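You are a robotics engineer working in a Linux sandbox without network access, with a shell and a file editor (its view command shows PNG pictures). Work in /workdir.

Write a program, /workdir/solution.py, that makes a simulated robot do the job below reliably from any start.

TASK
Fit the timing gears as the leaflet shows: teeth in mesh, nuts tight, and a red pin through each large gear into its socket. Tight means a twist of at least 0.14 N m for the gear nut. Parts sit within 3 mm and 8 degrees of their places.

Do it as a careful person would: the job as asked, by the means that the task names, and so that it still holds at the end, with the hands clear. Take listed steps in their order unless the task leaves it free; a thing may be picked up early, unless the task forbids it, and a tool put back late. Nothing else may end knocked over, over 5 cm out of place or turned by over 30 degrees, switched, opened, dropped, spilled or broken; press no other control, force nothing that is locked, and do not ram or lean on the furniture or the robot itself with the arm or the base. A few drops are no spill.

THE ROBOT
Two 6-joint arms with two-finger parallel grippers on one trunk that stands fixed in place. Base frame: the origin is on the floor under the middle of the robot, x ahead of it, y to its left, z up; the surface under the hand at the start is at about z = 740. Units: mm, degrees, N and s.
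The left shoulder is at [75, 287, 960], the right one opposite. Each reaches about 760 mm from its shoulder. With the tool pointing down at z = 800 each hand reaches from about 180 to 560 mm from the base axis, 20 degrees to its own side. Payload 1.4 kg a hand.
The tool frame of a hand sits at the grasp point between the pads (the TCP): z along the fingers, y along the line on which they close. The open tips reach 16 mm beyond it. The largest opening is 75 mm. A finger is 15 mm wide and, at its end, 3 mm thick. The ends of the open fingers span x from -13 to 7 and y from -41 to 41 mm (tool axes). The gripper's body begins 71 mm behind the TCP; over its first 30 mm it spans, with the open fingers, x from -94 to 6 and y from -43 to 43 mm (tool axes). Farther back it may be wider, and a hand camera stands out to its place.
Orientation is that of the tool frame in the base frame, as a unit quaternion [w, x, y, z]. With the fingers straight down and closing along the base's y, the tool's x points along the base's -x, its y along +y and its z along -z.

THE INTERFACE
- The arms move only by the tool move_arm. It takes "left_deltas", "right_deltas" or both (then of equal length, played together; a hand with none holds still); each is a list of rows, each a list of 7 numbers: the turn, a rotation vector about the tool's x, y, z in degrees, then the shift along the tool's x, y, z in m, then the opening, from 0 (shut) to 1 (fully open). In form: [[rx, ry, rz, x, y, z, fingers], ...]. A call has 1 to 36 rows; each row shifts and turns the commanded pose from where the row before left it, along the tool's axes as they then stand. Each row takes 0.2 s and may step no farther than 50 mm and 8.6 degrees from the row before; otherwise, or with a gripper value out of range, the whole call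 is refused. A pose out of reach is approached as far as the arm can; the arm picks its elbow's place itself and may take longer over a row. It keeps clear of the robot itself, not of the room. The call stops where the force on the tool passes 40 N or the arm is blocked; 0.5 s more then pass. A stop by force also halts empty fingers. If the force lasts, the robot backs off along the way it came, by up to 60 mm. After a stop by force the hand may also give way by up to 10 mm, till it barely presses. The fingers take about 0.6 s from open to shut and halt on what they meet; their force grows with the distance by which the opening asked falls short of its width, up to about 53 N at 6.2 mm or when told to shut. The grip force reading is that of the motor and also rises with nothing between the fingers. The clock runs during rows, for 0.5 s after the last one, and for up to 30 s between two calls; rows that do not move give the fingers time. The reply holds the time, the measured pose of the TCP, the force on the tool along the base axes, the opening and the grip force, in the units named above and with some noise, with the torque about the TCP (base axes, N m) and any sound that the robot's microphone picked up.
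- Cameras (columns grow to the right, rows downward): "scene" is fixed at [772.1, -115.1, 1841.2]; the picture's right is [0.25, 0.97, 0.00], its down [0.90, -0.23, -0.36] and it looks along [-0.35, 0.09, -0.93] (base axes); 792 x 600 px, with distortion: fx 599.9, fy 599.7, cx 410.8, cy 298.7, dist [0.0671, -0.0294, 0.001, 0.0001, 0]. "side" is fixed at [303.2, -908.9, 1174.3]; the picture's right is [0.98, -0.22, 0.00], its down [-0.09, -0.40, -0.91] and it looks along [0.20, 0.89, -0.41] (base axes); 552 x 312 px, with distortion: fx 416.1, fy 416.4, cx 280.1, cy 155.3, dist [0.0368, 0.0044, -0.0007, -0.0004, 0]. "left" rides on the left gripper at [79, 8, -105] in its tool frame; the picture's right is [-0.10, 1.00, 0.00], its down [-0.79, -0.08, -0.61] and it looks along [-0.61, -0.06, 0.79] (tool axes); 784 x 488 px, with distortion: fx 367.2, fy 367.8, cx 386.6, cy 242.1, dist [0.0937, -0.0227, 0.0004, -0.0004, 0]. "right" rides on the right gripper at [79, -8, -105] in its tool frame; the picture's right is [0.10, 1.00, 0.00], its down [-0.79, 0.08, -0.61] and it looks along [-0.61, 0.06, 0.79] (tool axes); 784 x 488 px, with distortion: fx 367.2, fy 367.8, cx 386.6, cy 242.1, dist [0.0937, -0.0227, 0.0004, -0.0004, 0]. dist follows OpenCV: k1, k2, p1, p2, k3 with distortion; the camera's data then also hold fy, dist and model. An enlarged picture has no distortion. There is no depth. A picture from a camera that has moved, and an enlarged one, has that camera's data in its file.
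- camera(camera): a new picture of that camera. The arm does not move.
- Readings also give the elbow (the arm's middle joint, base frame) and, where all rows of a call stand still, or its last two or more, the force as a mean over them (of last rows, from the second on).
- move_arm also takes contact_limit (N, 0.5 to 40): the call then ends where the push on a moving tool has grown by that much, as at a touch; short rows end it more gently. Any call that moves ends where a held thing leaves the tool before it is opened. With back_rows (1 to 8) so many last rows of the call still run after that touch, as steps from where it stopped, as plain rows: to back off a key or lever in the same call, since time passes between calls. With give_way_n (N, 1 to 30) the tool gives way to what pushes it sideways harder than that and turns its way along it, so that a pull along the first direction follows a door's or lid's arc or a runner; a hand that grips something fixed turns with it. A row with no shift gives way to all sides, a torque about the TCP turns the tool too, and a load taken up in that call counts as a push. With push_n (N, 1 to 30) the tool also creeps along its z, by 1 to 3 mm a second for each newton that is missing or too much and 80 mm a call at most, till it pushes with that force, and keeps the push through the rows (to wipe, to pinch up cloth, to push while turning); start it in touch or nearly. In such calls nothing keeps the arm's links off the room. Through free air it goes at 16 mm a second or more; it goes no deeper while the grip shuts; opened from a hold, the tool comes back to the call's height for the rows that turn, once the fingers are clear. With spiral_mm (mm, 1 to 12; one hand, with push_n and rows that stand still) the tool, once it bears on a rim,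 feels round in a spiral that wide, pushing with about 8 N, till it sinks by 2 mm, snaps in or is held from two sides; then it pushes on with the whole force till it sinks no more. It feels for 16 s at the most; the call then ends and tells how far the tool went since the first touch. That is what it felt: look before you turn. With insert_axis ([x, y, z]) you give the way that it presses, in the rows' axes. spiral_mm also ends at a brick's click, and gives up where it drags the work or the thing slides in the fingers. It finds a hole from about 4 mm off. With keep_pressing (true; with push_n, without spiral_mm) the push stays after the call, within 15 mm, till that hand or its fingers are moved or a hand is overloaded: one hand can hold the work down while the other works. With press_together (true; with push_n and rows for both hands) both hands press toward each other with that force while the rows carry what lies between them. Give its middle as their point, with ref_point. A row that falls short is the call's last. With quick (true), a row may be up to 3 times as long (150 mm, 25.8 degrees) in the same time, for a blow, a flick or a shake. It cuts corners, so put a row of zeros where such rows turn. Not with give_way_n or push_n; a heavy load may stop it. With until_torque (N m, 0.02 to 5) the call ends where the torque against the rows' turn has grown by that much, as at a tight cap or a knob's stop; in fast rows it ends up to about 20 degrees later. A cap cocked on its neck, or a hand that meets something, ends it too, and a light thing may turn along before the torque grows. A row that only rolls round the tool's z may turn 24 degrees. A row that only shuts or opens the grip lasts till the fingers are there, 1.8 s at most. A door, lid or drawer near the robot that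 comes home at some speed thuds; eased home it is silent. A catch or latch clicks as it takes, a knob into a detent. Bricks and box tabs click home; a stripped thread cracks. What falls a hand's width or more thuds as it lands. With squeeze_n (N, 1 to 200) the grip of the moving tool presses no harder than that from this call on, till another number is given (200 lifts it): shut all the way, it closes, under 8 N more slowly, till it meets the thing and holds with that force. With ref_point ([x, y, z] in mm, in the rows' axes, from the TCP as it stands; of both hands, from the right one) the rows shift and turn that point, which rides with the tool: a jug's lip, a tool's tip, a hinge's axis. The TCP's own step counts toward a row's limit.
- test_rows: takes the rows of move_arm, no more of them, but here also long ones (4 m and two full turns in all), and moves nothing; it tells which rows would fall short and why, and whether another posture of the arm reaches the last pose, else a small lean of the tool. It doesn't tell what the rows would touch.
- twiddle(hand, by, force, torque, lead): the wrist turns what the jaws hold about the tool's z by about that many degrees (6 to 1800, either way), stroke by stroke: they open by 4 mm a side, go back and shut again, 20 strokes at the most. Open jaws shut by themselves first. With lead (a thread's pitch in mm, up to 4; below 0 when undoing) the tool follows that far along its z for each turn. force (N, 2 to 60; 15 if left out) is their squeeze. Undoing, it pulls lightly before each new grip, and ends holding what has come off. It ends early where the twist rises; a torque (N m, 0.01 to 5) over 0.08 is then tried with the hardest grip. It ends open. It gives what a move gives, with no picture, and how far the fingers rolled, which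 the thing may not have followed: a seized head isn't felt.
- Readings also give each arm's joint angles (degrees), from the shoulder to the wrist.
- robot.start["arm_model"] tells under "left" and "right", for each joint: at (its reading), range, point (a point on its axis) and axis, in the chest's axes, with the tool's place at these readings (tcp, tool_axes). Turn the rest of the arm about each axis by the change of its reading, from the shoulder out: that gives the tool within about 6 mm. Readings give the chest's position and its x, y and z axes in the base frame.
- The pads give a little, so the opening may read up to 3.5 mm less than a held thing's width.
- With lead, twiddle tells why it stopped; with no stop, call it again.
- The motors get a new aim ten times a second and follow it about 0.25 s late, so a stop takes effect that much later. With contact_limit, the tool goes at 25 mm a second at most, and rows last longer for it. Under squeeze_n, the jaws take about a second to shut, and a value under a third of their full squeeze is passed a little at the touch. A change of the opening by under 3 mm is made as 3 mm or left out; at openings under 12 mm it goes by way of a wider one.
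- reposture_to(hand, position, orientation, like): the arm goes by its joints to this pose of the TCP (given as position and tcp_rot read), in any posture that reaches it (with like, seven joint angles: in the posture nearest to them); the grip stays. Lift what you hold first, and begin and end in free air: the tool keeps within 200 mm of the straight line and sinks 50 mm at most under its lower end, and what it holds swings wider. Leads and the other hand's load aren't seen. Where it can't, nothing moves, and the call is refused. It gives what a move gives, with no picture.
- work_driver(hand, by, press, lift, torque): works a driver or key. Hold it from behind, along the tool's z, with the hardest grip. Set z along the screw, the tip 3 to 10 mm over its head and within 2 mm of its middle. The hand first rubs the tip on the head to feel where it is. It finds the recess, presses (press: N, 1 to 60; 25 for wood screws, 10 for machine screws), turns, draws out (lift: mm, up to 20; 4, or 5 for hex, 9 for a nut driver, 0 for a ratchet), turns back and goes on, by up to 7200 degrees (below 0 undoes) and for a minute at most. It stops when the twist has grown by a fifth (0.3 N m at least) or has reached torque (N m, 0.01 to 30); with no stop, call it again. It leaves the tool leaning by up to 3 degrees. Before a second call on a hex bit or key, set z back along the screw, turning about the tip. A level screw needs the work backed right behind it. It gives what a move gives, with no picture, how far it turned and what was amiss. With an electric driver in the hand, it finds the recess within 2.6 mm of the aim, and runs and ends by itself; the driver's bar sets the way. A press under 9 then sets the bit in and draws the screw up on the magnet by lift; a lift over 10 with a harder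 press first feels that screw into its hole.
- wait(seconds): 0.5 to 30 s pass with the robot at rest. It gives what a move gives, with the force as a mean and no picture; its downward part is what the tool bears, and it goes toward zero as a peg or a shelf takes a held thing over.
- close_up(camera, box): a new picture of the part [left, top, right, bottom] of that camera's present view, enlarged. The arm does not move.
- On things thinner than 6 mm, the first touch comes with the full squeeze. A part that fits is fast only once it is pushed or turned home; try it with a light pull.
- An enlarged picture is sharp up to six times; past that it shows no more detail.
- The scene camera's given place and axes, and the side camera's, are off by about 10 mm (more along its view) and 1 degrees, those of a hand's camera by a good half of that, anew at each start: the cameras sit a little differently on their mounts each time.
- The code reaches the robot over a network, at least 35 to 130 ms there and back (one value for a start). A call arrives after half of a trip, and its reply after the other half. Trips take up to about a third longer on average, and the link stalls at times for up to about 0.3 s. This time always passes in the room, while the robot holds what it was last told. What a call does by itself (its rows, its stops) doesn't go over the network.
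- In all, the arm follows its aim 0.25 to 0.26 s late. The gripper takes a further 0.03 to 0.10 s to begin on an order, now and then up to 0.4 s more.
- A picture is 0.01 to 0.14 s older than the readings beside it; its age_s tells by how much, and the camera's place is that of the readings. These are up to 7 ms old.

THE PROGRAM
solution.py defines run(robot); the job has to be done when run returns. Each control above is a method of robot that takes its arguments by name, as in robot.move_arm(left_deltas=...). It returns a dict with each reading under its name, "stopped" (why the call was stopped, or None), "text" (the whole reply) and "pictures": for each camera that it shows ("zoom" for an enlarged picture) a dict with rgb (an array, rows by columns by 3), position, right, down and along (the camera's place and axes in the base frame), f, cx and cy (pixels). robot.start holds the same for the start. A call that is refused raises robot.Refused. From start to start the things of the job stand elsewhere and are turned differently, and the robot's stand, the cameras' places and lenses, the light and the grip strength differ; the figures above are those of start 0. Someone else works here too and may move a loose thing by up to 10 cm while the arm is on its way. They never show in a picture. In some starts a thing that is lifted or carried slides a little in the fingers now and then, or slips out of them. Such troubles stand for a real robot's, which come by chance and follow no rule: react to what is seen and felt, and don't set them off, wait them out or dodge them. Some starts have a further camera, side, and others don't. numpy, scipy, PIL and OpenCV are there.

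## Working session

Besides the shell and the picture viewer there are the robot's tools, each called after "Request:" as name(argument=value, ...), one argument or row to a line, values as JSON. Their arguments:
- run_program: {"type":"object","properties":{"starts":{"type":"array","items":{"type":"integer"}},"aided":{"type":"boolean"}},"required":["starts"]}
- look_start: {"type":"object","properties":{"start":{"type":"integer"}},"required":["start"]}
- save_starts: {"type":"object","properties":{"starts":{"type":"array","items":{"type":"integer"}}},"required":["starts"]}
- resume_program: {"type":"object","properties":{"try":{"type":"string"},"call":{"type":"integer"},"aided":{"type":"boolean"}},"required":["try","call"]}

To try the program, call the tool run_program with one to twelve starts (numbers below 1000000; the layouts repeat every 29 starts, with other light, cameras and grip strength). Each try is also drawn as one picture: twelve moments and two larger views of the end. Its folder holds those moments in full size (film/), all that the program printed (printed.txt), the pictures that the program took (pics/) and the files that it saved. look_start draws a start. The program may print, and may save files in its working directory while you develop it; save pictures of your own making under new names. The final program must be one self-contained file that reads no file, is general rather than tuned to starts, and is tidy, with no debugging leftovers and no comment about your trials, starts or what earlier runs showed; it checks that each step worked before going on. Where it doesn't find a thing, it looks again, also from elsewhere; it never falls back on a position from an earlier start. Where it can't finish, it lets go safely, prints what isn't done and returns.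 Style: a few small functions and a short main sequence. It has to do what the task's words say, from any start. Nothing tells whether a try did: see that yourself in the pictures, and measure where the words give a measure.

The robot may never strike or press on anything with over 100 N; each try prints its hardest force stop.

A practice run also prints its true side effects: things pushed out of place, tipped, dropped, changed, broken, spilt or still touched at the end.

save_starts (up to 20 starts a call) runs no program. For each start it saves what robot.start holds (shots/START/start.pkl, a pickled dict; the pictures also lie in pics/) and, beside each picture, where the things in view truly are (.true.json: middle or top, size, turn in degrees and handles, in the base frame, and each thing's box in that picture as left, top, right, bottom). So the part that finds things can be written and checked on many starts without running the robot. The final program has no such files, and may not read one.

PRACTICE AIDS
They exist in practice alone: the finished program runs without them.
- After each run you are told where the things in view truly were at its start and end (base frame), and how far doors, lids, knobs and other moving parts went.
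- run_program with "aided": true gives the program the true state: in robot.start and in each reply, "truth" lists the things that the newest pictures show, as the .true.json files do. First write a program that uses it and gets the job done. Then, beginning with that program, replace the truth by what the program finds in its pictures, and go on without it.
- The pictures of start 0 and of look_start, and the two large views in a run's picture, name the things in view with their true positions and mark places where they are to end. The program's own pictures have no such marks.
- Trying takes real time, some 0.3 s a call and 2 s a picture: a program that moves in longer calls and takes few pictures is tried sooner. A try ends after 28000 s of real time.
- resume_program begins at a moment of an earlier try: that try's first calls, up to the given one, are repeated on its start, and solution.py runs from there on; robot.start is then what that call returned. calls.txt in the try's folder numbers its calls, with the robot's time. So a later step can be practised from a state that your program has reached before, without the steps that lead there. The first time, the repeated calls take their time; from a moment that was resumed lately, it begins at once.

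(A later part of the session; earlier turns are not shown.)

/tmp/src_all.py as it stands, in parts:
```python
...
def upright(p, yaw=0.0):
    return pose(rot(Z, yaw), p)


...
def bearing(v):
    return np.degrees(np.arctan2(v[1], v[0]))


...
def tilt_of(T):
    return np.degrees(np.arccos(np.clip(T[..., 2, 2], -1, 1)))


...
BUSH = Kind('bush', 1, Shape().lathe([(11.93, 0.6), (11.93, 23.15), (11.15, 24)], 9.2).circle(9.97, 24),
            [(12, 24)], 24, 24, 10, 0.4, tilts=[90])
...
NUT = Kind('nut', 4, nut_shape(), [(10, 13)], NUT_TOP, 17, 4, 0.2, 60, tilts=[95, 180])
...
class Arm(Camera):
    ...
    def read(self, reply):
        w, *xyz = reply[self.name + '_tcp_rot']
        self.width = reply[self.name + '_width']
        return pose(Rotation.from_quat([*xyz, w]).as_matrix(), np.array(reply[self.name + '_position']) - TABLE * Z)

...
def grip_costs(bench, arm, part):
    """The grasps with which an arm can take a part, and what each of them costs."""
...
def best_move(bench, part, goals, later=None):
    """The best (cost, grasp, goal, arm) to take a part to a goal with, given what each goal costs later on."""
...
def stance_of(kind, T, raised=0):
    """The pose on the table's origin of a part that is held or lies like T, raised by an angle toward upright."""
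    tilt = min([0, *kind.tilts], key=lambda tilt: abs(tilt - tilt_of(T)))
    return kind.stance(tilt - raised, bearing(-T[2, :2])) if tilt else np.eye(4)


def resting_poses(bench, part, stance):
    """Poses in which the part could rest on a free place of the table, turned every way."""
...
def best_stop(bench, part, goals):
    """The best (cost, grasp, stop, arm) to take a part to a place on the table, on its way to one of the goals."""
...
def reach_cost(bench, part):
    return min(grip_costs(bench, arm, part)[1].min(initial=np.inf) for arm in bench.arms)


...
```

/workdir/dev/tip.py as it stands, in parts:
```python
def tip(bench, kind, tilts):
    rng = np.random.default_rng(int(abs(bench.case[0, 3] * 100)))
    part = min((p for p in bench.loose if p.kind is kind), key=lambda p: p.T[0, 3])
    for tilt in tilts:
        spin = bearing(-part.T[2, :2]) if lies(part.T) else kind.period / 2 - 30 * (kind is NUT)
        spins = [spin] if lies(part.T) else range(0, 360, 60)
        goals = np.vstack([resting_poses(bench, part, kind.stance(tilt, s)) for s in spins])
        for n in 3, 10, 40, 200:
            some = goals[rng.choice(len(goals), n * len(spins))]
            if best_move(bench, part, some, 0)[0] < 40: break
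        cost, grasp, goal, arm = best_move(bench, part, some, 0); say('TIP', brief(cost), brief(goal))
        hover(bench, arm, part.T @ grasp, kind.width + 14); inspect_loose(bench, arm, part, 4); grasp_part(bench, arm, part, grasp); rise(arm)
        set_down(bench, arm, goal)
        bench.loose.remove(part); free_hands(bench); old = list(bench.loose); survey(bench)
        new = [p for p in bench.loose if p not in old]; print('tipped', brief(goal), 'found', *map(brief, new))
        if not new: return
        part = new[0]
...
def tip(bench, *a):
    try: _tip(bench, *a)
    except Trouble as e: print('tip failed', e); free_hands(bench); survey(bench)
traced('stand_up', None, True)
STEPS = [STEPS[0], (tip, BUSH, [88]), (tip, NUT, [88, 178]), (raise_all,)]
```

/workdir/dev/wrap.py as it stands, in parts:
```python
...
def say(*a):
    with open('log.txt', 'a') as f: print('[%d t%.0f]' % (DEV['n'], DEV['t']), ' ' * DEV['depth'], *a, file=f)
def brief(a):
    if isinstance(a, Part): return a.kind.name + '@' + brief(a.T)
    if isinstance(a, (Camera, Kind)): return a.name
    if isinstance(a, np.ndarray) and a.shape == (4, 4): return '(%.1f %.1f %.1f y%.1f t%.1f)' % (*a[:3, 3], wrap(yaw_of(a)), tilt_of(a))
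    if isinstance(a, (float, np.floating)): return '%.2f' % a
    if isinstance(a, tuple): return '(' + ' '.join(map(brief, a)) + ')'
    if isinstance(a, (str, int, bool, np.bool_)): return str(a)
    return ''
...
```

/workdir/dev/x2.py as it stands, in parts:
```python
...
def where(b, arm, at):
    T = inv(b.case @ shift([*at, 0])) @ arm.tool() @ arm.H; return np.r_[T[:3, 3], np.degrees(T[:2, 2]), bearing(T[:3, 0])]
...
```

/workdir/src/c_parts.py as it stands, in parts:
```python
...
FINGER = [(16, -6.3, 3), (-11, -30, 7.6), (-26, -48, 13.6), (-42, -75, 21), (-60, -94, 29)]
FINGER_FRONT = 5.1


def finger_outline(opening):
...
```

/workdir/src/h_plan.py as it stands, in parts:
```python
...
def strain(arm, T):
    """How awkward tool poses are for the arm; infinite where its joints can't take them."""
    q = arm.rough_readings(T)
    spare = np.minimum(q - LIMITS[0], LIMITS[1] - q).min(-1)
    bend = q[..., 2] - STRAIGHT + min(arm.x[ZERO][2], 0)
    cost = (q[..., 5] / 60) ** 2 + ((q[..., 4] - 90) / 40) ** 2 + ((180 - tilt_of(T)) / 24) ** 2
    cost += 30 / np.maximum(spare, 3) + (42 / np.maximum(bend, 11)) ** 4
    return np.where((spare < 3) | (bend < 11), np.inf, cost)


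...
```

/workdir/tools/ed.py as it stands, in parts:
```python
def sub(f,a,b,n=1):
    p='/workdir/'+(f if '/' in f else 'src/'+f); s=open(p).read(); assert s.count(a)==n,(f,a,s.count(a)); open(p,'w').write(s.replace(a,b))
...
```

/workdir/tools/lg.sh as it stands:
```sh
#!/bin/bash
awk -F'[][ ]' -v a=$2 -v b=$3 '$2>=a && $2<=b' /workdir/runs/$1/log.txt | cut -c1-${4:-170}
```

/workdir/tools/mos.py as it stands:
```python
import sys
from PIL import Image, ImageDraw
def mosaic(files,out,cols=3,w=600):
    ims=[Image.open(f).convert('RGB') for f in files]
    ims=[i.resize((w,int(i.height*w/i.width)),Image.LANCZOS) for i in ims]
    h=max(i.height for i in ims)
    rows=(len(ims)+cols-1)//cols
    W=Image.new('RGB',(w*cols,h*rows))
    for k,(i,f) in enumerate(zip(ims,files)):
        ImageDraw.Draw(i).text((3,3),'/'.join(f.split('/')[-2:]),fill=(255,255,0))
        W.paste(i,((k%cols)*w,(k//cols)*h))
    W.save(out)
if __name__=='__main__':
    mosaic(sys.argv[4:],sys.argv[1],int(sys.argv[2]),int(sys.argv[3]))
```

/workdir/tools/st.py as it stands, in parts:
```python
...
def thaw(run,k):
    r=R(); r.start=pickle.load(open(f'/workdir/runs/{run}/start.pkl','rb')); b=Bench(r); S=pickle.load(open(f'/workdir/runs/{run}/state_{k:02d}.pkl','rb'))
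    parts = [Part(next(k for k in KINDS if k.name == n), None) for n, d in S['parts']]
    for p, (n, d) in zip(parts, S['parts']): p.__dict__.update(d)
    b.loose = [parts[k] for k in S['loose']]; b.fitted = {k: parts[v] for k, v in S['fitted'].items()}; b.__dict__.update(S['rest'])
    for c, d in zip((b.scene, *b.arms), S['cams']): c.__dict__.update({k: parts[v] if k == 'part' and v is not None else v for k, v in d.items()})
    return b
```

View /workdir/pics/a.png

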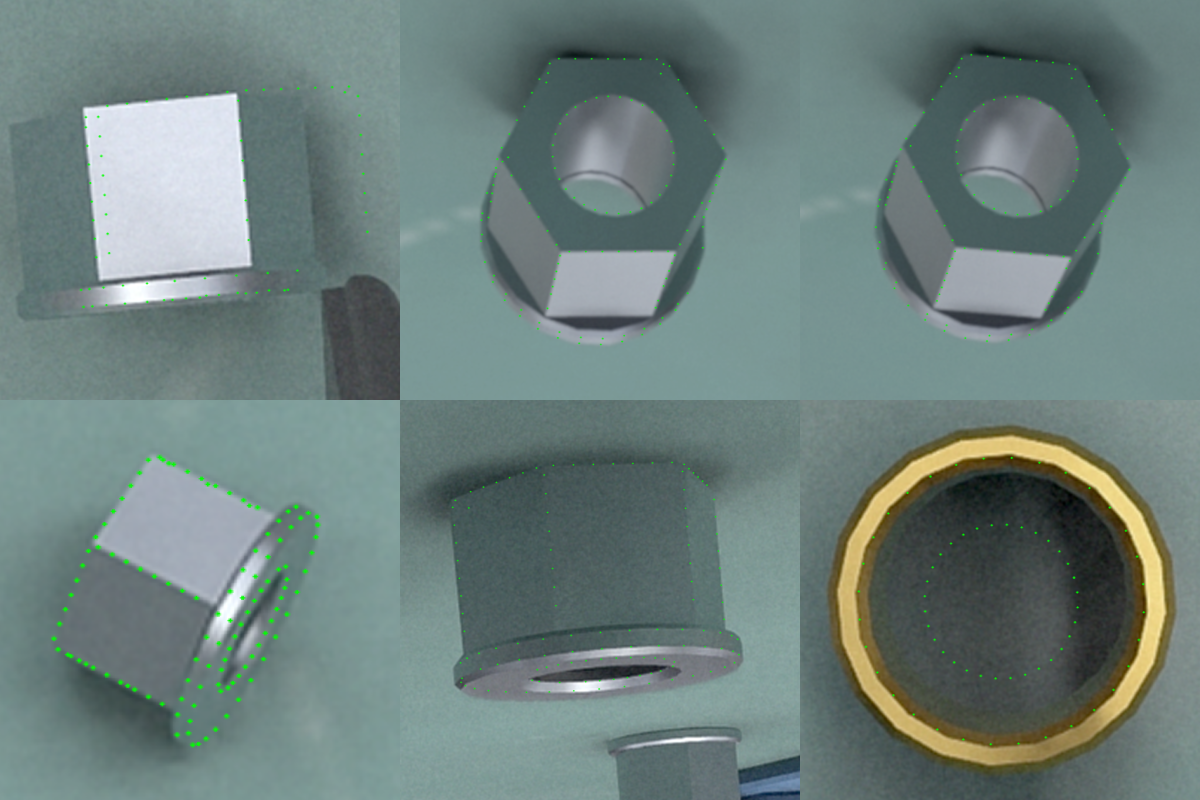

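```bash
cd /workdir && python3 - <<'E'
s=open('dev/tip.py').read()
s=s.replace("cost, grasp, goal, arm = best_move(bench, part, some, 0); say('TIP', brief(cost), brief(goal))","cost, grasp, goal, arm = best_move(bench, part, some, 0); say('TIP', brief(cost), brief(goal))\n        if grasp is None: return")
s=s.replace("STEPS = [STEPS[0], (tip, BUSH, [88]), (tip, NUT, [88, 178]), (raise_all,)]","STEPS = [STEPS[0], (tip, NUT, [88, 178]), (raise_all,)]")
open('dev/tip.py','w').write(s)
E
cat tools/build.sh; tools/build.sh z wrap.py tip.py; python3 -c "import solution"
```

```text
#!/bin/bash
# build.sh UPTO devfiles... : src files up to that letter + dev files
cd /workdir; u=$1; shift
(for f in src/*.py; do b=$(basename $f); [[ ! ${b:0:1} > $u ]] && cat $f; done; for f in "$@"; do cat dev/$f; done) > solution.py
python3 -c "import ast;ast.parse(open('/workdir/solution.py').read())"
```

Request:
run_program(
  starts=[0,3,9,12],
)

```text
start 0: the program ran to its end; ended at 340 s after 272 calls; force stops 0; side effects: none; picture: runs/034_start0/film.png
truly, at the start (base frame, mm): idler bush middle [323.0, 100.0, 752.0], turned 169.0 degrees; idler gear middle [454.0, 524.0, 752.0], turned 163.0 degrees; gear washer middle [465.0, -166.0, 754.0], turned -90.0 degrees; crank gear middle [344.0, 425.0, 752.0], turned -1.0 degrees; gear washer middle [465.0, -222.0, 754.0], turned -90.0 degrees; cam gear middle [501.0, 278.0, 752.0], turned 61.0 degrees; gear washer middle [465.0, -278.0, 754.0], turned -90.0 degrees; pump gear middle [591.0, -187.0, 752.0], turned -115.0 degrees; gear washer middle [465.0, -334.0, 754.0], turned -90.0 degrees; timing pin middle [699.0, -402.0, 766.0], turned -101.0 degrees; timing pin middle [396.0, -121.0, 766.0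], turned 157.0 degrees; gear nut middle [359.0, -167.0, 746.0], turned 82.0 degrees; gear nut middle [407.0, -268.0, 746.0], turned 20.0 degrees; gear nut middle [703.0, -186.0, 746.0], turned 102.0 degrees; gear nut middle [425.0, -386.0, 746.0], turned 141.0 degrees; timing case middle [475.0, 52.0, 771.0], turned -90.0 degrees
truly, at the end (base frame, mm): idler bush middle [323.0, 100.0, 752.0], turned 169.0 degrees; idler gear middle [454.0, 524.0, 752.0], turned 163.0 degrees; gear washer middle [465.0, -166.0, 754.0], turned -90.0 degrees; crank gear middle [344.0, 425.0, 752.0], turned -1.0 degrees; gear washer middle [465.0, -222.0, 754.0], turned -90.0 degrees; cam gear middle [501.0, 278.0, 752.0], turned 61.0 degrees; gear washer middle [465.0, -278.0, 754.0], turned -90.0 degrees; pump gear middle [591.0, -187.0, 752.0], turned -115.0 degrees; gear washer middle [465.0, -334.0, 754.0], turned -90.0 degrees; timing pin middle [699.0, -402.0, 766.0], turned -101.0 degrees; timing pin middle [396.0, -121.0, 766.0], turned 157.0 degrees; gear nut middle [319.0, 253.0, 746.0], turned 179.0 degrees; gear nut middle [402.0, -269.0, 746.0], turned 23.0 degrees; gear nut middle [703.0, -186.0, 746.0], turned 102.0 degrees; gear nut middle [425.0, -386.0, 746.0], turned 141.0 degrees
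tipped (406.5 -50.4 10.2 y131.5 t88.0) found nut@(409.0 -52.6 9.9 y-47.0 t90.8)
T2[109] no hand can take the nut to its place
T2[139] the nut is not where it should be
T2[168] the nut is not where it should be
T2[222] no hand can take the nut to its place
raised nut@(328.5 234.5 0.0 y-150.2 t1.0)
end 3 calls 272 real 322

start 3: the program ran to its end; ended at 556 s after 393 calls; force stops 0; side effects: none; picture: runs/034_start3/film.png
truly, at the start (base frame, mm): idler bush middle [319.0, 77.0, 752.0], turned 133.0 degrees; idler gear middle [569.0, 343.0, 752.0], turned 172.0 degrees; gear washer middle [415.0, -316.0, 754.0], turned -90.0 degrees; crank gear middle [341.0, 273.0, 752.0], turned 162.0 degrees; gear washer middle [415.0, -372.0, 754.0], turned -90.0 degrees; cam gear middle [485.0, 131.0, 752.0], turned -7.0 degrees; gear washer middle [415.0, -428.0, 754.0], turned -90.0 degrees; pump gear middle [571.0, -358.0, 752.0], turned 180.0 degrees; gear washer middle [415.0, -484.0, 754.0], turned -90.0 degrees; timing pin middle [569.0, -170.0, 766.0], turned -127.0 degrees; timing pin middle [698.0, -426.0, 766.0], turned -27.0 degrees; gear nut middle [334.0, -459.0, 746.0], turned -52.0 degrees; gear nut middle [324.0, -299.0, 746.0], turned -152.0 degrees; gear nut middle [277.0, -516.0, 746.0], turned 179.0 degrees; gear nut middle [486.0, -277.0, 746.0], turned -60.0 degrees; timing case middle [425.0, -98.0, 771.0], turned -90.0 degrees
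truly, at the end (base frame, mm): idler bush middle [319.0, 77.0, 752.0], turned 133.0 degrees; idler gear middle [569.0, 343.0, 752.0], turned 172.0 degrees; gear washer middle [415.0, -316.0, 754.0], turned -90.0 degrees; crank gear middle [341.0, 273.0, 752.0], turned 162.0 degrees; gear washer middle [415.0, -372.0, 754.0], turned -90.0 degrees; cam gear middle [485.0, 131.0, 752.0], turned -7.0 degrees; gear washer middle [415.0, -428.0, 754.0], turned -90.0 degrees; pump gear middle [571.0, -358.0, 752.0], turned 180.0 degrees; gear washer middle [415.0, -484.0, 754.0], turned -90.0 degrees; timing pin middle [569.0, -170.0, 766.0], turned -127.0 degrees; timing pin middle [698.0, -426.0, 766.0], turned -27.0 degrees; gear nut middle [334.0, -459.0, 746.0], turned -52.0 degrees; gear nut middle [324.0, -299.0, 746.0], turned -152.0 degrees; gear nut middle [277.0, -289.0, 746.0], turned -49.0 degrees; gear nut middle [486.0, -277.0, 746.0], turned -60.0 degrees
tipped (285.3 -111.9 10.2 y90.0 t88.0) found nut@(290.7 -114.9 9.6 y86.4 t88.7)
tipped (280.9 -200.2 13.0 y173.3 t178.0) found nut@(285.0 -200.5 12.6 y-91.5 t179.0)
T2[167] the nut is not where it should be
T2[199] the nut is not where it should be
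T2[232] the nut is not where it should be
T2[269] the nut is not where it should be
T2[305] the nut is not where it should be
raised nut@(277.3 338.8 10.1 y87.4 t93.2)
raised nut@(283.4 -299.2 0.0 y-16.9 t2.6)
end 3 calls 393 real 500

start 9: the program ran to its end; ended at 296 s after 343 calls; force stops 0; side effects: none; picture: runs/034_start9/film.png
truly, at the start (base frame, mm): idler bush middle [288.0, 29.0, 752.0], turned -114.0 degrees; idler gear middle [708.0, 426.0, 752.0], turned 19.0 degrees; gear washer middle [465.0, -166.0, 754.0], turned -90.0 degrees; crank gear middle [311.0, -76.0, 752.0], turned 79.0 degrees; gear washer middle [466.0, -214.0, 754.0], turned -90.0 degrees; cam gear middle [439.0, 328.0, 752.0], turned 172.0 degrees; gear washer middle [465.0, -278.0, 754.0], turned -90.0 degrees; pump gear middle [589.0, -471.0, 752.0], turned 5.0 degrees; gear washer middle [465.0, -334.0, 754.0], turned -90.0 degrees; timing pin middle [679.0, -342.0, 766.0], turned 126.0 degrees; timing pin middle [355.0, -449.0, 766.0], turned 107.0 degrees; gear nut middle [311.0, -158.0, 746.0], turned -126.0 degrees; gear nut middle [341.0, -335.0, 746.0], turned 50.0 degrees; gear nut middle [527.0, -336.0, 746.0], turned -77.0 degrees; gear nut middle [421.0, -333.0, 746.0], turned 168.0 degrees; timing case middle [475.0, 52.0, 771.0], turned -90.0 degrees
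truly, at the end (base frame, mm): idler bush middle [288.0, 29.0, 752.0], turned -114.0 degrees; idler gear middle [708.0, 426.0, 752.0], turned 19.0 degrees; gear washer middle [465.0, -166.0, 754.0], turned -90.0 degrees; crank gear middle [311.0, -76.0, 752.0], turned 79.0 degrees; gear washer middle [466.0, -214.0, 754.0], turned -90.0 degrees; cam gear middle [439.0, 328.0, 752.0], turned 172.0 degrees; gear washer middle [465.0, -278.0, 754.0], turned -90.0 degrees; pump gear middle [589.0, -471.0, 752.0], turned 5.0 degrees; gear washer middle [465.0, -334.0, 754.0], turned -90.0 degrees; timing pin middle [679.0, -342.0, 766.0], turned 126.0 degrees; timing pin middle [355.0, -449.0, 766.0], turned 107.0 degrees; gear nut middle [342.0, -226.0, 749.0], turned -138.0 degrees; gear nut middle [341.0, -335.0, 746.0], turned 50.0 degrees; gear nut middle [527.0, -336.0, 746.0], turned -77.0 degrees; gear nut middle [421.0, -333.0, 746.0], turned 168.0 degrees
tipped (338.5 -236.2 10.2 y-41.5 t88.0) found nut@(346.4 -234.2 10.4 y-130.3 t95.7)
tip failed the nut is not where it should be
T2[228] no hand can take the nut to its place
T2[251] no hand can take the nut to its place
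T2[274] no hand can take the nut to its place
T2[297] no hand can take the nut to its place
T2[320] no hand can take the nut to its place
T2[343] no hand can take the nut to its place
Stopped because no hand can take the nut to its place. Not done: raise all.
end 3 calls 343 real 352

start 12: the program ran to its end; ended at 249 s after 312 calls; force stops 0; side effects: none; picture: runs/034_start12/film.png
truly, at the start (base frame, mm): idler bush middle [280.0, 111.0, 752.0], turned 55.0 degrees; idler gear middle [406.0, 161.0, 752.0], turned -68.0 degrees; gear washer middle [415.0, -266.0, 754.0], turned -90.0 degrees; crank gear middle [405.0, 365.0, 752.0], turned 6.0 degrees; gear washer middle [416.0, -319.0, 754.0], turned -91.0 degrees; cam gear middle [545.0, 180.0, 752.0], turned 72.0 degrees; gear washer middle [415.0, -378.0, 754.0], turned -90.0 degrees; pump gear middle [545.0, -285.0, 752.0], turned -166.0 degrees; gear washer middle [416.0, -440.0, 754.0], turned -87.0 degrees; timing pin middle [460.0, -396.0, 766.0], turned -2.0 degrees; timing pin middle [302.0, -294.0, 766.0], turned -149.0 degrees; gear nut middle [306.0, -356.0, 746.0], turned -115.0 degrees; gear nut middle [295.0, -75.0, 746.0], turned 146.0 degrees; gear nut middle [281.0, -454.0, 746.0], turned 166.0 degrees; gear nut middle [605.0, -433.0, 746.0], turned -91.0 degrees; timing case middle [425.0, -48.0, 771.0], turned -90.0 degrees
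truly, at the end (base frame, mm): 
tipped (231.4 -204.0 10.2 y90.0 t88.0) found nut@(240.6 -207.0 10.3 y97.4 t95.2)
tipped (285.4 -152.3 13.0 y172.8 t178.0) found nut@(472.7 -404.5 10.1 y48.0 t93.3)
T2[167] no hand can take the nut to its place
T2[196] no hand can take the nut to its place
T2[226] no hand can take the nut to its place
T2[255] no hand can take the nut to its place
T2[284] no hand can take the nut to its place
T2[312] no hand can take the nut to its place
Stopped because no hand can take the nut to its place. Not done: raise all.
end 3 calls 312 real 321
```

```bash
cd /workdir/tools && ./lg.sh 034_start0 60 272 200 | grep -v "inspect scene" | head -90
```

```text
[60 t86]   case right 0.74 innov [-0.93 -0.52 -0.27]
[63 t91]   case right 0.77 innov [-0.37  0.09  0.05]
[63 t91]  calibrate right base [ -0.6  -15.85  -0.18] zero [ 0.74 -0.24 -0.29 -2.87  2.49 -2.79] mount [-5.72  1.06  2.12  0.35  0.03 -0.06]
[63 t91]  ===== 1 tip nut  real 71 cpu 7
[63 t91]  TIP 19.06 (406.5 -50.4 10.2 y131.5 t88.0)
[66 t99]  inspect right nut@(369.7 -185.1 -0.0 y51.9 t0.0) 0.63
[69 t102]  inspect right nut@(369.6 -185.8 -0.1 y51.9 t0.0) 0.64
[71 t105]  grasp_part width 16.0 off [-0.1   1.39 -0.47 -0.25 -0.02  0.07]
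[72 t107]  > set_down  right (406.5 -50.4 10.2 y131.5 t88.0)
[76 t120]   held 0.53 moved [ 0.63 -0.17 -0.74 -0.44  0.96 -0.25]
[76 t120]   held 0.54 moved [  1.57  -0.33  -1.52  11.93   4.08 -15.82]
[78 t123]   press 0.7 n1 at (-86.7 -82.1 10.5 y130.5 t87.7) F [-0.8, -2.5, 2.1]
[81 t127]  > free_hands 
[83 t137]  > survey 
[106 t137]   poor fit 0.29 (710.3 -427.6 0.0 y48.0 t0.0)
[106 t137]   TROUBLE in inspect the nut is not where it should be
[107 t137]   poor fit 0.31 (395.5 -140.0 0.0 y36.0 t0.0)
[107 t137]   TROUBLE in inspect the nut is not where it should be
[109 t137]  survey missing [] clutter 452 places 141 shades [np.float64(1.6), np.float64(0.67)]
[109 t137]  TIP inf 
[109 t137]  ===== 2 raise_all real 128 cpu 15
[109 t137]  > stand_up  nut@(409.0 -52.6 9.9 y-47.0 t90.8)
[109 t137]   plan_drawing None
[109 t137]   TROUBLE in plan_move no hand can take the nut to its place
[109 t137]  FAILED no hand can take the nut to its place
[109 t137]  > free_hands 
[109 t137]  > search 
[109 t137]   > survey 
[132 t137]   survey missing [] clutter 449 places 143 shades [np.float64(1.6), np.float64(0.67)]
[132 t137]  > stand_up  nut@(409.0 -52.6 9.8 y-45.8 t90.4)
[132 t137]   plan_drawing None
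[132 t137]   plan_move left pick (399.2 -37.4 20.4 y-44.7 t122.6) goal (329.5 186.5 1.8 y-68.7 t10.0) tool (321.1 176.4 18.2 y-118.4 t139.1) direct True
[136 t167]   inspect left nut@(398.8 -44.5 10.1 y136.5 t93.4) 0.65
[136 t167]   plan_drawing None
[136 t167]   plan_move left pick (401.8 -47.4 21.8 y-44.0 t172.0) goal (328.4 144.5 10.7 y89.3 t95.0) tool (324.9 140.1 21.8 y-91.5 t162.2) direct False
[139 t178]   poor fit 0.35 (398.8 -44.5 10.1 y136.5 t93.4)
[139 t178]   poor fit 0.34 (398.8 -44.5 10.1 y136.5 t93.4)
[139 t178]   TROUBLE in inspect the nut is not where it should be
[139 t178]  FAILED the nut is not where it should be
[139 t178]  > free_hands 
[141 t187]  > search 
[141 t187]   > survey 
[164 t187]   survey missing [] clutter 447 places 143 shades [np.float64(1.6), np.float64(0.67)]
[164 t187]  > stand_up  nut@(397.5 -41.1 10.6 y135.2 t98.0)
[164 t187]   plan_drawing None
[164 t187]   plan_move right pick (402.9 -46.7 21.8 y133.9 t172.0) goal (381.3 -99.3 10.7 y44.2 t95.0) tool (373.5 -101.5 21.6 y43.3 t160.2) direct False
[168 t204]   poor fit 0.36 (402.0 -45.8 0.0 y30.0 t0.0)
[168 t204]   TROUBLE in inspect the nut is not where it should be
[168 t204]  FAILED the nut is not where it should be
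[168 t204]  > free_hands 
[170 t217]  > search 
[170 t217]   > survey 
[193 t217]   survey missing [] clutter 449 places 144 shades [np.float64(1.6), np.float64(0.67)]
[193 t217]  > stand_up  nut@(397.5 -41.1 10.7 y135.4 t98.4)
[193 t217]   plan_drawing None
[193 t217]   plan_move left pick (399.9 -42.0 22.7 y-46.0 t163.3) goal (328.4 -0.6 10.7 y89.2 t95.0) tool (325.5 -2.2 22.5 y-92.0 t156.6) direct False
[197 t235]   inspect left nut@(407.8 -53.0 9.8 y135.0 t90.2) 0.71
[197 t235]   plan_drawing None
[197 t235]   plan_move left pick (399.7 -45.0 22.0 y-45.0 t156.0) goal (576.8 331.7 10.7 y-179.3 t95.0) tool (564.5 328.2 21.4 y1.5 t147.0) direct False
[201 t244]   inspect left nut@(407.0 -53.4 9.8 y135.0 t90.1) 0.57
[204 t247]   inspect left nut@(407.2 -53.2 9.8 y134.8 t90.4) 0.60
[206 t251]   grasp_part width 18.2 off [ 0.07 -0.27 -0.1   0.21 -0.15  0.28]
[210 t255]   held 0.62 moved [-0.75 -0.01  0.13 -0.17  0.27 -1.12]
[210 t255]   held 0.62 moved [-0.75 -0.    0.12 -0.19  0.25 -1.26]
[210 t255]   > set_down  left (576.8 331.7 10.7 y-179.3 t95.0)
[214 t262]    held 0.58 moved [-0.1  -0.01  0.15 -0.02  0.02 -0.1 ]
[214 t262]    held 0.57 moved [-0.1  -0.    0.14 -0.07  0.02 -0.08]
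[216 t266]    press 0.7 n1 at (88.0 299.1 12.5 y-179.9 t95.0) F [-0.1, 0.5, 0.1]
[219 t270]   plan_drawing None
[219 t270]   plan_move left pick (565.1 330.6 23.0 y0.0 t155.5) goal (332.9 -108.5 10.7 y134.3 t95.0) tool (326.8 -98.5 22.7 y-46.5 t153.3) direct False
[222 t276]   inspect left nut@(574.7 327.0 10.8 y-177.0 t98.3) 0.74
[222 t276]   plan_drawing None
[222 t276]   TROUBLE in plan_move no hand can take the nut to its place
[222 t276]  FAILED no hand can take the nut to its place
[222 t276]  > free_hands 
[223 t286]  > search 
[223 t286]   > survey 
[246 t286]   survey missing [] clutter 447 places 146 shades [np.float64(1.6), np.float64(0.67)]
[246 t286]  > stand_up  nut@(574.2 324.0 10.9 y-176.6 t99.2)
[246 t286]   plan_drawing None
[246 t286]   plan_move left pick (556.6 325.4 19.3 y-1.9 t124.8) goal (329.5 234.9 1.8 y-150.2 t10.0) tool (331.5 245.0 18.4 y65.0 t139.3) direct True
[250 t302]   inspect left nut@(573.8 327.9 10.3 y-179.5 t94.6) 0.71
[250 t302]   plan_drawing None
[250 t302]   plan_move left pick (556.1 329.4 19.2 y-2.1 t124.8) goal (329.5 234.9 1.8 y-150.2 t10.0) tool (330.9 244.3 19.2 y64.9 t143.8) direct True
[252 t305]   inspect left nut@(573.7 327.1 10.3 y-179.7 t94.4) 0.67
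[256 t309]   inspect left nut@(574.9 326.8 10.3 y-179.5 t94.9) 0.53
[258 t313]   grasp_part width 18.5 off [-1.64  0.68 -0.25 -0.02 -0.25  0.18]
[261 t316]   held 0.48 moved [ 0.96  0.01 -0.08  0.42 -0.85  0.38]
[261 t316]   held 0.59 moved [ 1.42  0.07 -0.71  0.22 -0.7   0.52]
[261 t316]   > set_down  left (329.5 234.9 1.8 y-150.2 t10.0)
```

```bash
cd /workdir/tools && ./lg.sh 034_start3 130 393 200 | grep -v "inspect scene" | head -70
```

```text
[130 t184]   press 0.7 n1 at (-163.2 -93.4 12.2 y172.3 t177.9) F [-1.3, -0.1, 1.9]
[133 t189]  > free_hands 
[135 t198]  > survey 
[158 t198]   poor fit 0.26 (285.1 -200.9 0.0 y24.0 t0.0)
[158 t198]   TROUBLE in inspect the nut is not where it should be
[159 t198]   poor fit 0.29 (208.2 -181.6 0.0 y12.0 t0.0)
[159 t198]   TROUBLE in inspect the nut is not where it should be
[160 t198]   poor fit 0.27 (209.8 41.1 0.0 y36.0 t0.0)
[160 t198]   TROUBLE in inspect the nut is not where it should be
[161 t198]  survey missing [] clutter 581 places 163 shades [np.float64(1.88), np.float64(0.67)]
[161 t198]  ===== 2 raise_all real 190 cpu 20
[161 t198]  > stand_up  nut@(285.0 -200.5 12.6 y-91.5 t179.0)
[161 t198]   plan_drawing None
[161 t198]   plan_move right pick (282.4 -212.2 22.6 y78.5 t123.2) goal (285.4 -292.6 10.6 y-134.0 t95.0) tool (291.8 -286.5 23.5 y45.1 t152.0) direct True
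[164 t216]   inspect right nut@(283.5 -204.8 12.4 y-95.3 t178.3) 0.47
[164 t216]   plan_drawing None
[164 t216]   plan_move right pick (283.5 -204.5 19.4 y34.7 t178.3) goal (329.2 -248.8 12.7 y-114.5 t180.0) tool (329.2 -248.8 19.7 y15.5 t180.0) direct False
[167 t230]   poor fit 0.32 (283.5 -204.8 12.4 y-95.3 t178.3)
[167 t230]   poor fit 0.44 (283.5 -204.8 12.4 y-95.3 t178.3)
[167 t230]   TROUBLE in inspect the nut is not where it should be
[167 t230]  FAILED the nut is not where it should be
[167 t230]  > free_hands 
[168 t238]  > search 
[168 t238]   > survey 
[191 t238]   survey missing [] clutter 581 places 163 shades [np.float64(1.88), np.float64(0.67)]
[191 t238]  > stand_up  nut@(285.0 -200.5 12.4 y-91.6 t178.3)
[191 t238]   plan_drawing None
[191 t238]   plan_move right pick (284.9 -200.3 19.4 y48.4 t178.3) goal (329.2 -200.3 12.7 y-114.5 t180.0) tool (329.2 -200.3 19.7 y25.5 t180.0) direct False
[194 t254]   inspect right nut@(286.8 -198.3 12.5 y-90.0 t178.9) 0.53
[194 t254]   plan_drawing None
[194 t254]   plan_move right pick (286.8 -198.1 19.5 y50.0 t178.9) goal (329.2 -200.3 12.7 y-106.7 t180.0) tool (329.2 -200.3 19.7 y33.3 t180.0) direct False
[196 t260]   inspect right nut@(286.8 -197.9 12.5 y-89.2 t178.9) 0.48
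[199 t264]   poor fit 0.31 (286.8 -197.9 12.5 y-89.2 t178.9)
[199 t264]   poor fit 0.35 (286.8 -197.9 12.5 y-89.2 t178.9)
[199 t264]   TROUBLE in inspect the nut is not where it should be
[199 t264]  FAILED the nut is not where it should be
[199 t264]  > free_hands 
[201 t274]  > search 
[201 t274]   > survey 
[224 t274]   survey missing [] clutter 580 places 163 shades [np.float64(1.88), np.float64(0.67)]
[224 t274]  > stand_up  nut@(285.1 -200.7 12.5 y-90.9 t178.9)
[224 t274]   plan_drawing None
[224 t274]   plan_move right pick (285.1 -200.5 19.5 y-0.9 t178.9) goal (329.2 -200.3 12.7 y-61.8 t180.0) tool (329.2 -200.3 19.7 y28.2 t180.0) direct False
[227 t289]   inspect right nut@(289.1 -199.7 12.6 y-92.2 t179.9) 0.45
[227 t289]   plan_drawing None
[227 t289]   plan_move right pick (289.1 -199.7 19.6 y-2.2 t179.9) goal (329.2 -200.3 12.7 y-55.6 t180.0) tool (329.2 -200.3 19.7 y34.4 t180.0) direct False
[229 t295]   inspect right nut@(291.1 -199.2 12.6 y-91.8 t179.9) 0.49
[232 t298]   poor fit 0.37 (291.1 -199.2 12.6 y-91.8 t179.9)
[232 t298]   poor fit 0.41 (291.1 -199.2 12.6 y-91.8 t179.9)
[232 t298]   TROUBLE in inspect the nut is not where it should be
[232 t298]  FAILED the nut is not where it should be
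[232 t298]  > free_hands 
[234 t308]  > search 
[234 t308]   > survey 
[257 t308]   survey missing [] clutter 580 places 163 shades [np.float64(1.88), np.float64(0.67)]
[257 t308]  > stand_up  nut@(285.1 -200.7 12.6 y-92.2 t179.9)
[257 t308]   plan_drawing None
[257 t308]   plan_move left pick (281.4 -189.2 22.6 y-72.2 t122.9) goal (280.8 180.5 10.3 y-91.7 t95.0) tool (280.6 171.6 23.2 y-89.9 t152.0) direct True
[261 t326]   inspect left nut@(281.4 -202.9 12.7 y-90.3 t178.6) 0.57
[261 t326]   plan_drawing None
[261 t326]   plan_move right pick (283.4 -214.5 22.9 y99.7 t124.3) goal (285.4 -292.6 10.3 y-136.7 t95.0) tool (290.3 -285.0 23.0 y44.2 t150.8) direct True
[266 t353]   inspect right nut@(284.3 -208.5 12.7 y-88.4 t178.7) 0.53
[269 t356]   poor fit 0.44 (284.3 -208.5 12.7 y-88.4 t178.7)
[269 t356]   TROUBLE in inspect the nut is not where it should be
[269 t356]  FAILED the nut is not where it should be
[269 t356]  > free_hands 
[272 t367]  > search 
[272 t367]   > survey 
[295 t367]   survey missing [] clutter 581 places 163 shades [np.float64(1.88), np.float64(0.67)]
[295 t367]  > stand_up  nut@(285.0 -200.8 12.7 y-89.5 t178.7)
```

```bash
cd /workdir/tools && python3 mos.py ../pics/a.png 3 470 ../runs/034_start0/ov/0139_1.jpg ../runs/034_start0/ov/0168_1.jpg ../runs/034_start0/ov/0136_1.jpg ../runs/034_start3/ov/0164_1.jpg ../runs/034_start3/ov/0167_1.jpg ../runs/034_start3/ov/0167_2.jpg ../runs/034_start3/ov/0196_1.jpg ../runs/034_start3/ov/0199_1.jpg ../runs/034_start3/ov/0269_1.jpg; ./lg.sh 034_start9 80 230 170 | grep -v "inspect scene" | head -40;  ./lg.sh 034_start12 130 170 170 | grep -v "inspect scene" | head -20
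```

```text
[80 t87]   poor fit 0.02 (394.7 580.4 0.0 y0.0 t0.0)
[80 t87]   poor fit 0.02 (394.7 580.4 0.0 y0.0 t0.0)
[80 t87]   TROUBLE in inspect the idler gear is not where it should be
[81 t87]   poor fit 0.04 (622.6 577.2 0.0 y9.4 t0.0)
[81 t87]   poor fit 0.04 (622.6 577.2 0.0 y9.4 t0.0)
[81 t87]   TROUBLE in inspect the idler gear is not where it should be
[82 t87]   poor fit 0.03 (629.8 517.5 0.0 y3.1 t0.0)
[82 t87]   poor fit 0.03 (629.8 517.5 0.0 y3.1 t0.0)
[82 t87]   TROUBLE in inspect the idler gear is not where it should be
[86 t99]   poor fit 0.20 (658.8 -40.1 0.0 y6.3 t0.0)
[86 t99]   poor fit 0.23 (658.8 -40.1 0.0 y6.3 t0.0)
[86 t99]   TROUBLE in inspect the idler gear is not where it should be
[87 t99]   poor fit 0.19 (704.2 -29.6 0.0 y0.0 t0.0)
[87 t99]   poor fit 0.18 (704.2 -29.6 0.0 y0.0 t0.0)
[87 t99]   TROUBLE in inspect the idler gear is not where it should be
[88 t99]   poor fit 0.16 (814.1 -136.4 0.0 y3.1 t0.0)
[88 t99]   poor fit 0.18 (814.1 -136.4 0.0 y3.1 t0.0)
[88 t99]   TROUBLE in inspect the idler gear is not where it should be
[89 t99]   poor fit 0.21 (673.4 -104.8 0.0 y3.1 t0.0)
[89 t99]   poor fit 0.22 (673.4 -104.8 0.0 y3.1 t0.0)
[89 t99]   TROUBLE in inspect the idler gear is not where it should be
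[90 t99]   poor fit 0.25 (669.3 114.4 0.0 y6.3 t0.0)
[90 t99]   poor fit 0.22 (669.3 114.4 0.0 y6.3 t0.0)
[90 t99]   TROUBLE in inspect the idler gear is not where it should be
[91 t99]   poor fit 0.21 (637.8 -105.6 0.0 y3.1 t0.0)
[91 t99]   poor fit 0.21 (637.8 -105.6 0.0 y3.1 t0.0)
[91 t99]   TROUBLE in inspect the idler gear is not where it should be
[92 t99]   poor fit 0.22 (816.6 21.4 0.0 y0.0 t0.0)
[92 t99]   poor fit 0.25 (816.6 21.4 0.0 y0.0 t0.0)
[92 t99]   TROUBLE in inspect the idler gear is not where it should be
[96 t108]   poor fit 0.22 (594.8 99.5 0.0 y6.3 t0.0)
[96 t108]   poor fit 0.18 (594.8 99.5 0.0 y6.3 t0.0)
[96 t108]   TROUBLE in inspect the idler gear is not where it should be
[97 t108]   poor fit 0.10 (777.5 298.4 0.0 y12.5 t0.0)
[97 t108]   poor fit 0.10 (777.5 298.4 0.0 y12.5 t0.0)
[97 t108]   TROUBLE in inspect the idler gear is not where it should be
[98 t108]   poor fit 0.08 (798.5 307.5 0.0 y0.0 t0.0)
[98 t108]   poor fit 0.09 (798.5 307.5 0.0 y0.0 t0.0)
[98 t108]   TROUBLE in inspect the idler gear is not where it should be
[99 t108]   poor fit 0.06 (770.1 77.9 0.0 y0.0 t0.0)
[132 t183]   held 0.72 moved [ 0.11  0.13 -0.46  1.26  0.77  0.85]
[134 t187]   press 0.7 n1 at (-143.2 -96.3 12.1 y173.0 t178.4) F [0.3, -1.3, 1.4]
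[137 t191]  > free_hands 
[139 t200]  > survey 
[162 t200]   poor fit 0.37 (294.6 -155.3 0.0 y24.0 t0.0)
[162 t200]   TROUBLE in inspect the nut is not where it should be
[163 t200]   poor fit 0.28 (470.8 -411.6 0.0 y48.0 t0.0)
[163 t200]   TROUBLE in inspect the nut is not where it should be
[164 t200]   poor fit 0.23 (187.3 -42.3 0.0 y12.0 t0.0)
[164 t200]   TROUBLE in inspect the nut is not where it should be
[166 t200]   poor fit 0.45 (515.2 -438.6 0.0 y30.0 t0.0)
[166 t200]   TROUBLE in inspect the nut is not where it should be
[167 t200]  survey missing [] clutter 694 places 175 shades [np.float64(1.19), np.float64(0.5)]
[167 t200]  ===== 2 raise_all real 188 cpu 25
[167 t200]  > stand_up  nut@(472.7 -404.5 10.1 y48.0 t93.3)
[167 t200]   plan_drawing None
[167 t200]   TROUBLE in plan_move no hand can take the nut to its place
[167 t200]  FAILED no hand can take the nut to its place
[167 t200]  > free_hands 
[167 t200]  > search 
```

View /workdir/pics/a.png

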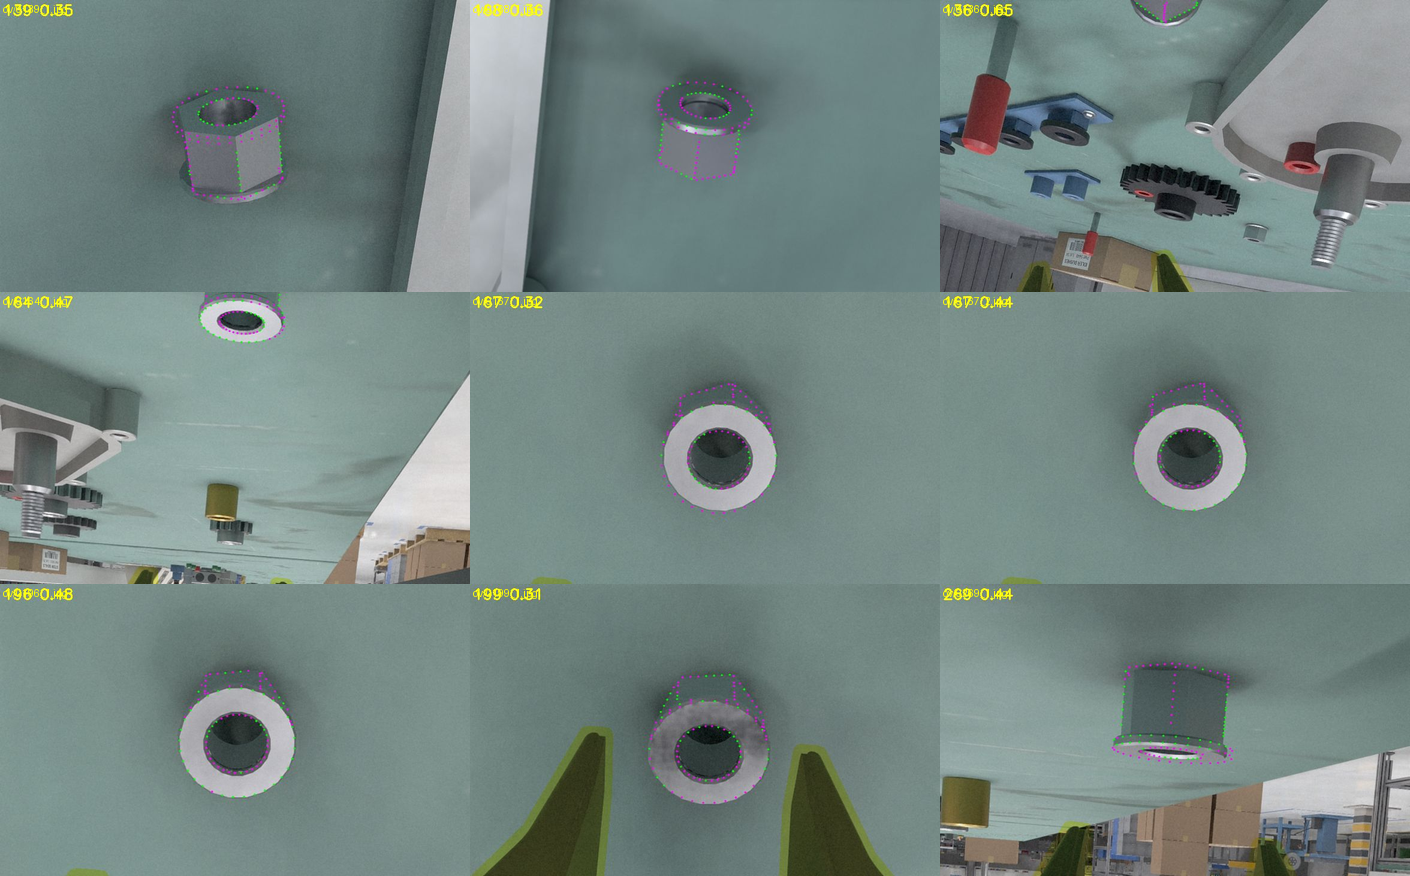

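```bash
cd /workdir/tools && cat st.py; cat > t.py <<'E'
from st import *
import sys
b=thaw('034_start0',2); rng=np.random.default_rng(1)
part=next(p for p in b.loose if p.kind is NUT and tilt_of(p.T)>60)
def goals_for(part):
    stance = stance_of(part.kind, part.T, 85)
    spins = range(0, 360, 60) if tilt_of(part.T) > 150 else [0]
    return np.vstack([resting_poses(b, part, stance @ upright((0, 0, 0), spin))[::len(spins) + 1] for spin in spins])
print(part.T[:3,3],tilt_of(part.T))
for arm in b.arms:
    g,c=grip_costs(b,arm,part); print(arm.name,len(g),c.min(initial=np.inf))
goals=goals_for(part); print(len(goals), best_move(b,part,goals)[0], best_stop(b,part,goals)[0])
pl=b.places[(b.places[:,2]>25)&(b.places[:,0]<700)&(abs(b.places[:,1])<500)]
for k in range(14):
    at=pl[rng.integers(len(pl))]; part.T=upright((*at[:2],0),rng.uniform(0,360))@NUT.stance(rng.uniform(91,99),rng.uniform(0,60))
    goals=goals_for(part); t=time.time()
    print(at, round(bearing(part.T[:3,2])), 'reach %.1f direct %.1f stop %.1f'%(reach_cost(b,part),best_move(b,part,goals)[0],best_stop(b,part,goals)[0]), '%.1fs'%(time.time()-t))
E
python3 t.py
```

```text
from lib import *
class R: pass
def thaw(run,k):
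    r=R(); r.start=pickle.load(open(f'/workdir/runs/{run}/start.pkl','rb')); b=Bench(r); S=pickle.load(open(f'/workdir/runs/{run}/state_{k:02d}.pkl','rb'))
    parts = [Part(next(k for k in KINDS if k.name == n), None) for n, d in S['parts']]
    for p, (n, d) in zip(parts, S['parts']): p.__dict__.update(d)
    b.loose = [parts[k] for k in S['loose']]; b.fitted = {k: parts[v] for k, v in S['fitted'].items()}; b.__dict__.update(S['rest'])
    for c, d in zip((b.scene, *b.arms), S['cams']): c.__dict__.update({k: parts[v] if k == 'part' and v is not None else v for k, v in d.items()})
    return b
[408.98 -52.64   9.86] 90.84163429327825
left 104 1.387440663746923
right 165 3.092730485911024
276 inf inf
[ 473.54 -442.66   72.  ] -18 reach 1.2 direct inf stop inf 1.0s
[473.54 428.44  48.  ] 112 reach 3.2 direct inf stop inf 1.8s
[376.75  89.68  38.36] -162 reach 1.4 direct 18.1 stop inf 2.0s
[425.15 186.47  59.96] -166 reach 1.0 direct 18.6 stop inf 1.6s
[328.36 234.86  72.  ] 163 reach 0.8 direct inf stop 32.4 1.3s
[376.75 331.65  64.73] 73 reach 1.6 direct 39.4 stop inf 1.2s
[ 328.36 -152.29   62.36] 175 reach 1.2 direct inf stop inf 0.8s
[376.75 234.86  98.36] -99 reach 2.5 direct 22.5 stop 25.3 0.8s
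[ 618.73 -491.05  103.13] -11 reach 3.2 direct inf stop 27.1 0.5s
[328.36 476.83  69.53] -136 reach 0.8 direct 21.7 stop inf 1.1s
[618.73  -7.11  48.  ] 14 reach 5.2 direct inf stop 46.7 1.0s
[667.12 -55.51  84.  ] 22 reach 9.4 direct inf stop inf 0.8s
[ 376.76 -249.08   59.96] 94 reach 2.2 direct 20.1 stop inf 1.9s
[521.94 380.04  84.  ] -176 reach 1.4 direct 29.6 stop 21.7 0.6s
```

```bash
cd /workdir/tools && python3 - <<'E'
from ed import *
sub('h_plan.py','''    """How awkward tool poses are for the arm; infinite where its joints can't take them."""''','''    """How awkward tool poses are for the arm; infinite where its joints can't take them or the table is in the way."""''')
sub('h_plan.py','''    return np.where((spare < 3) | (bend < 11), np.inf, cost)''','''    lowest = (T[..., 2, :] @ HAND_PROFILE.T).min(-1)
    return np.where((spare < 3) | (bend < 11) | (lowest < -1), np.inf, cost)''')
sub('c_parts.py','''FINGER_FRONT = 5.1
''','''FINGER_FRONT = 5.1
HAND_PROFILE = np.array([(FINGER_FRONT, 0, 16, 1), *((rear, 0, z, 1) for z, rear, _ in FINGER)])
''')
E
python3 t.py
```

```text
[408.98 -52.64   9.86] 90.84163429327825
left 104 1.387440663746923
right 165 3.092730485911024
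276 inf inf
[ 473.54 -442.66   72.  ] -18 reach 1.2 direct inf stop inf 0.8s
[473.54 428.44  48.  ] 112 reach 3.2 direct inf stop inf 1.3s
[376.75  89.68  38.36] -162 reach 1.4 direct 18.1 stop inf 1.9s
[425.15 186.47  59.96] -166 reach 1.0 direct 18.6 stop inf 1.5s
[328.36 234.86  72.  ] 163 reach 0.8 direct inf stop 32.4 1.0s
[376.75 331.65  64.73] 73 reach 1.6 direct 39.4 stop inf 1.3s
[ 328.36 -152.29   62.36] 175 reach 1.2 direct inf stop inf 0.9s
[376.75 234.86  98.36] -99 reach 2.5 direct 22.5 stop 25.3 1.0s
[ 618.73 -491.05  103.13] -11 reach 3.2 direct inf stop 27.1 0.6s
[328.36 476.83  69.53] -136 reach 0.8 direct 21.7 stop inf 1.3s
[618.73  -7.11  48.  ] 14 reach 5.2 direct inf stop 46.7 1.1s
[667.12 -55.51  84.  ] 22 reach 9.4 direct inf stop inf 0.8s
[ 376.76 -249.08   59.96] 94 reach 2.2 direct 20.1 stop inf 2.5s
[521.94 380.04  84.  ] -176 reach 1.4 direct 29.6 stop 21.7 0.8s
```

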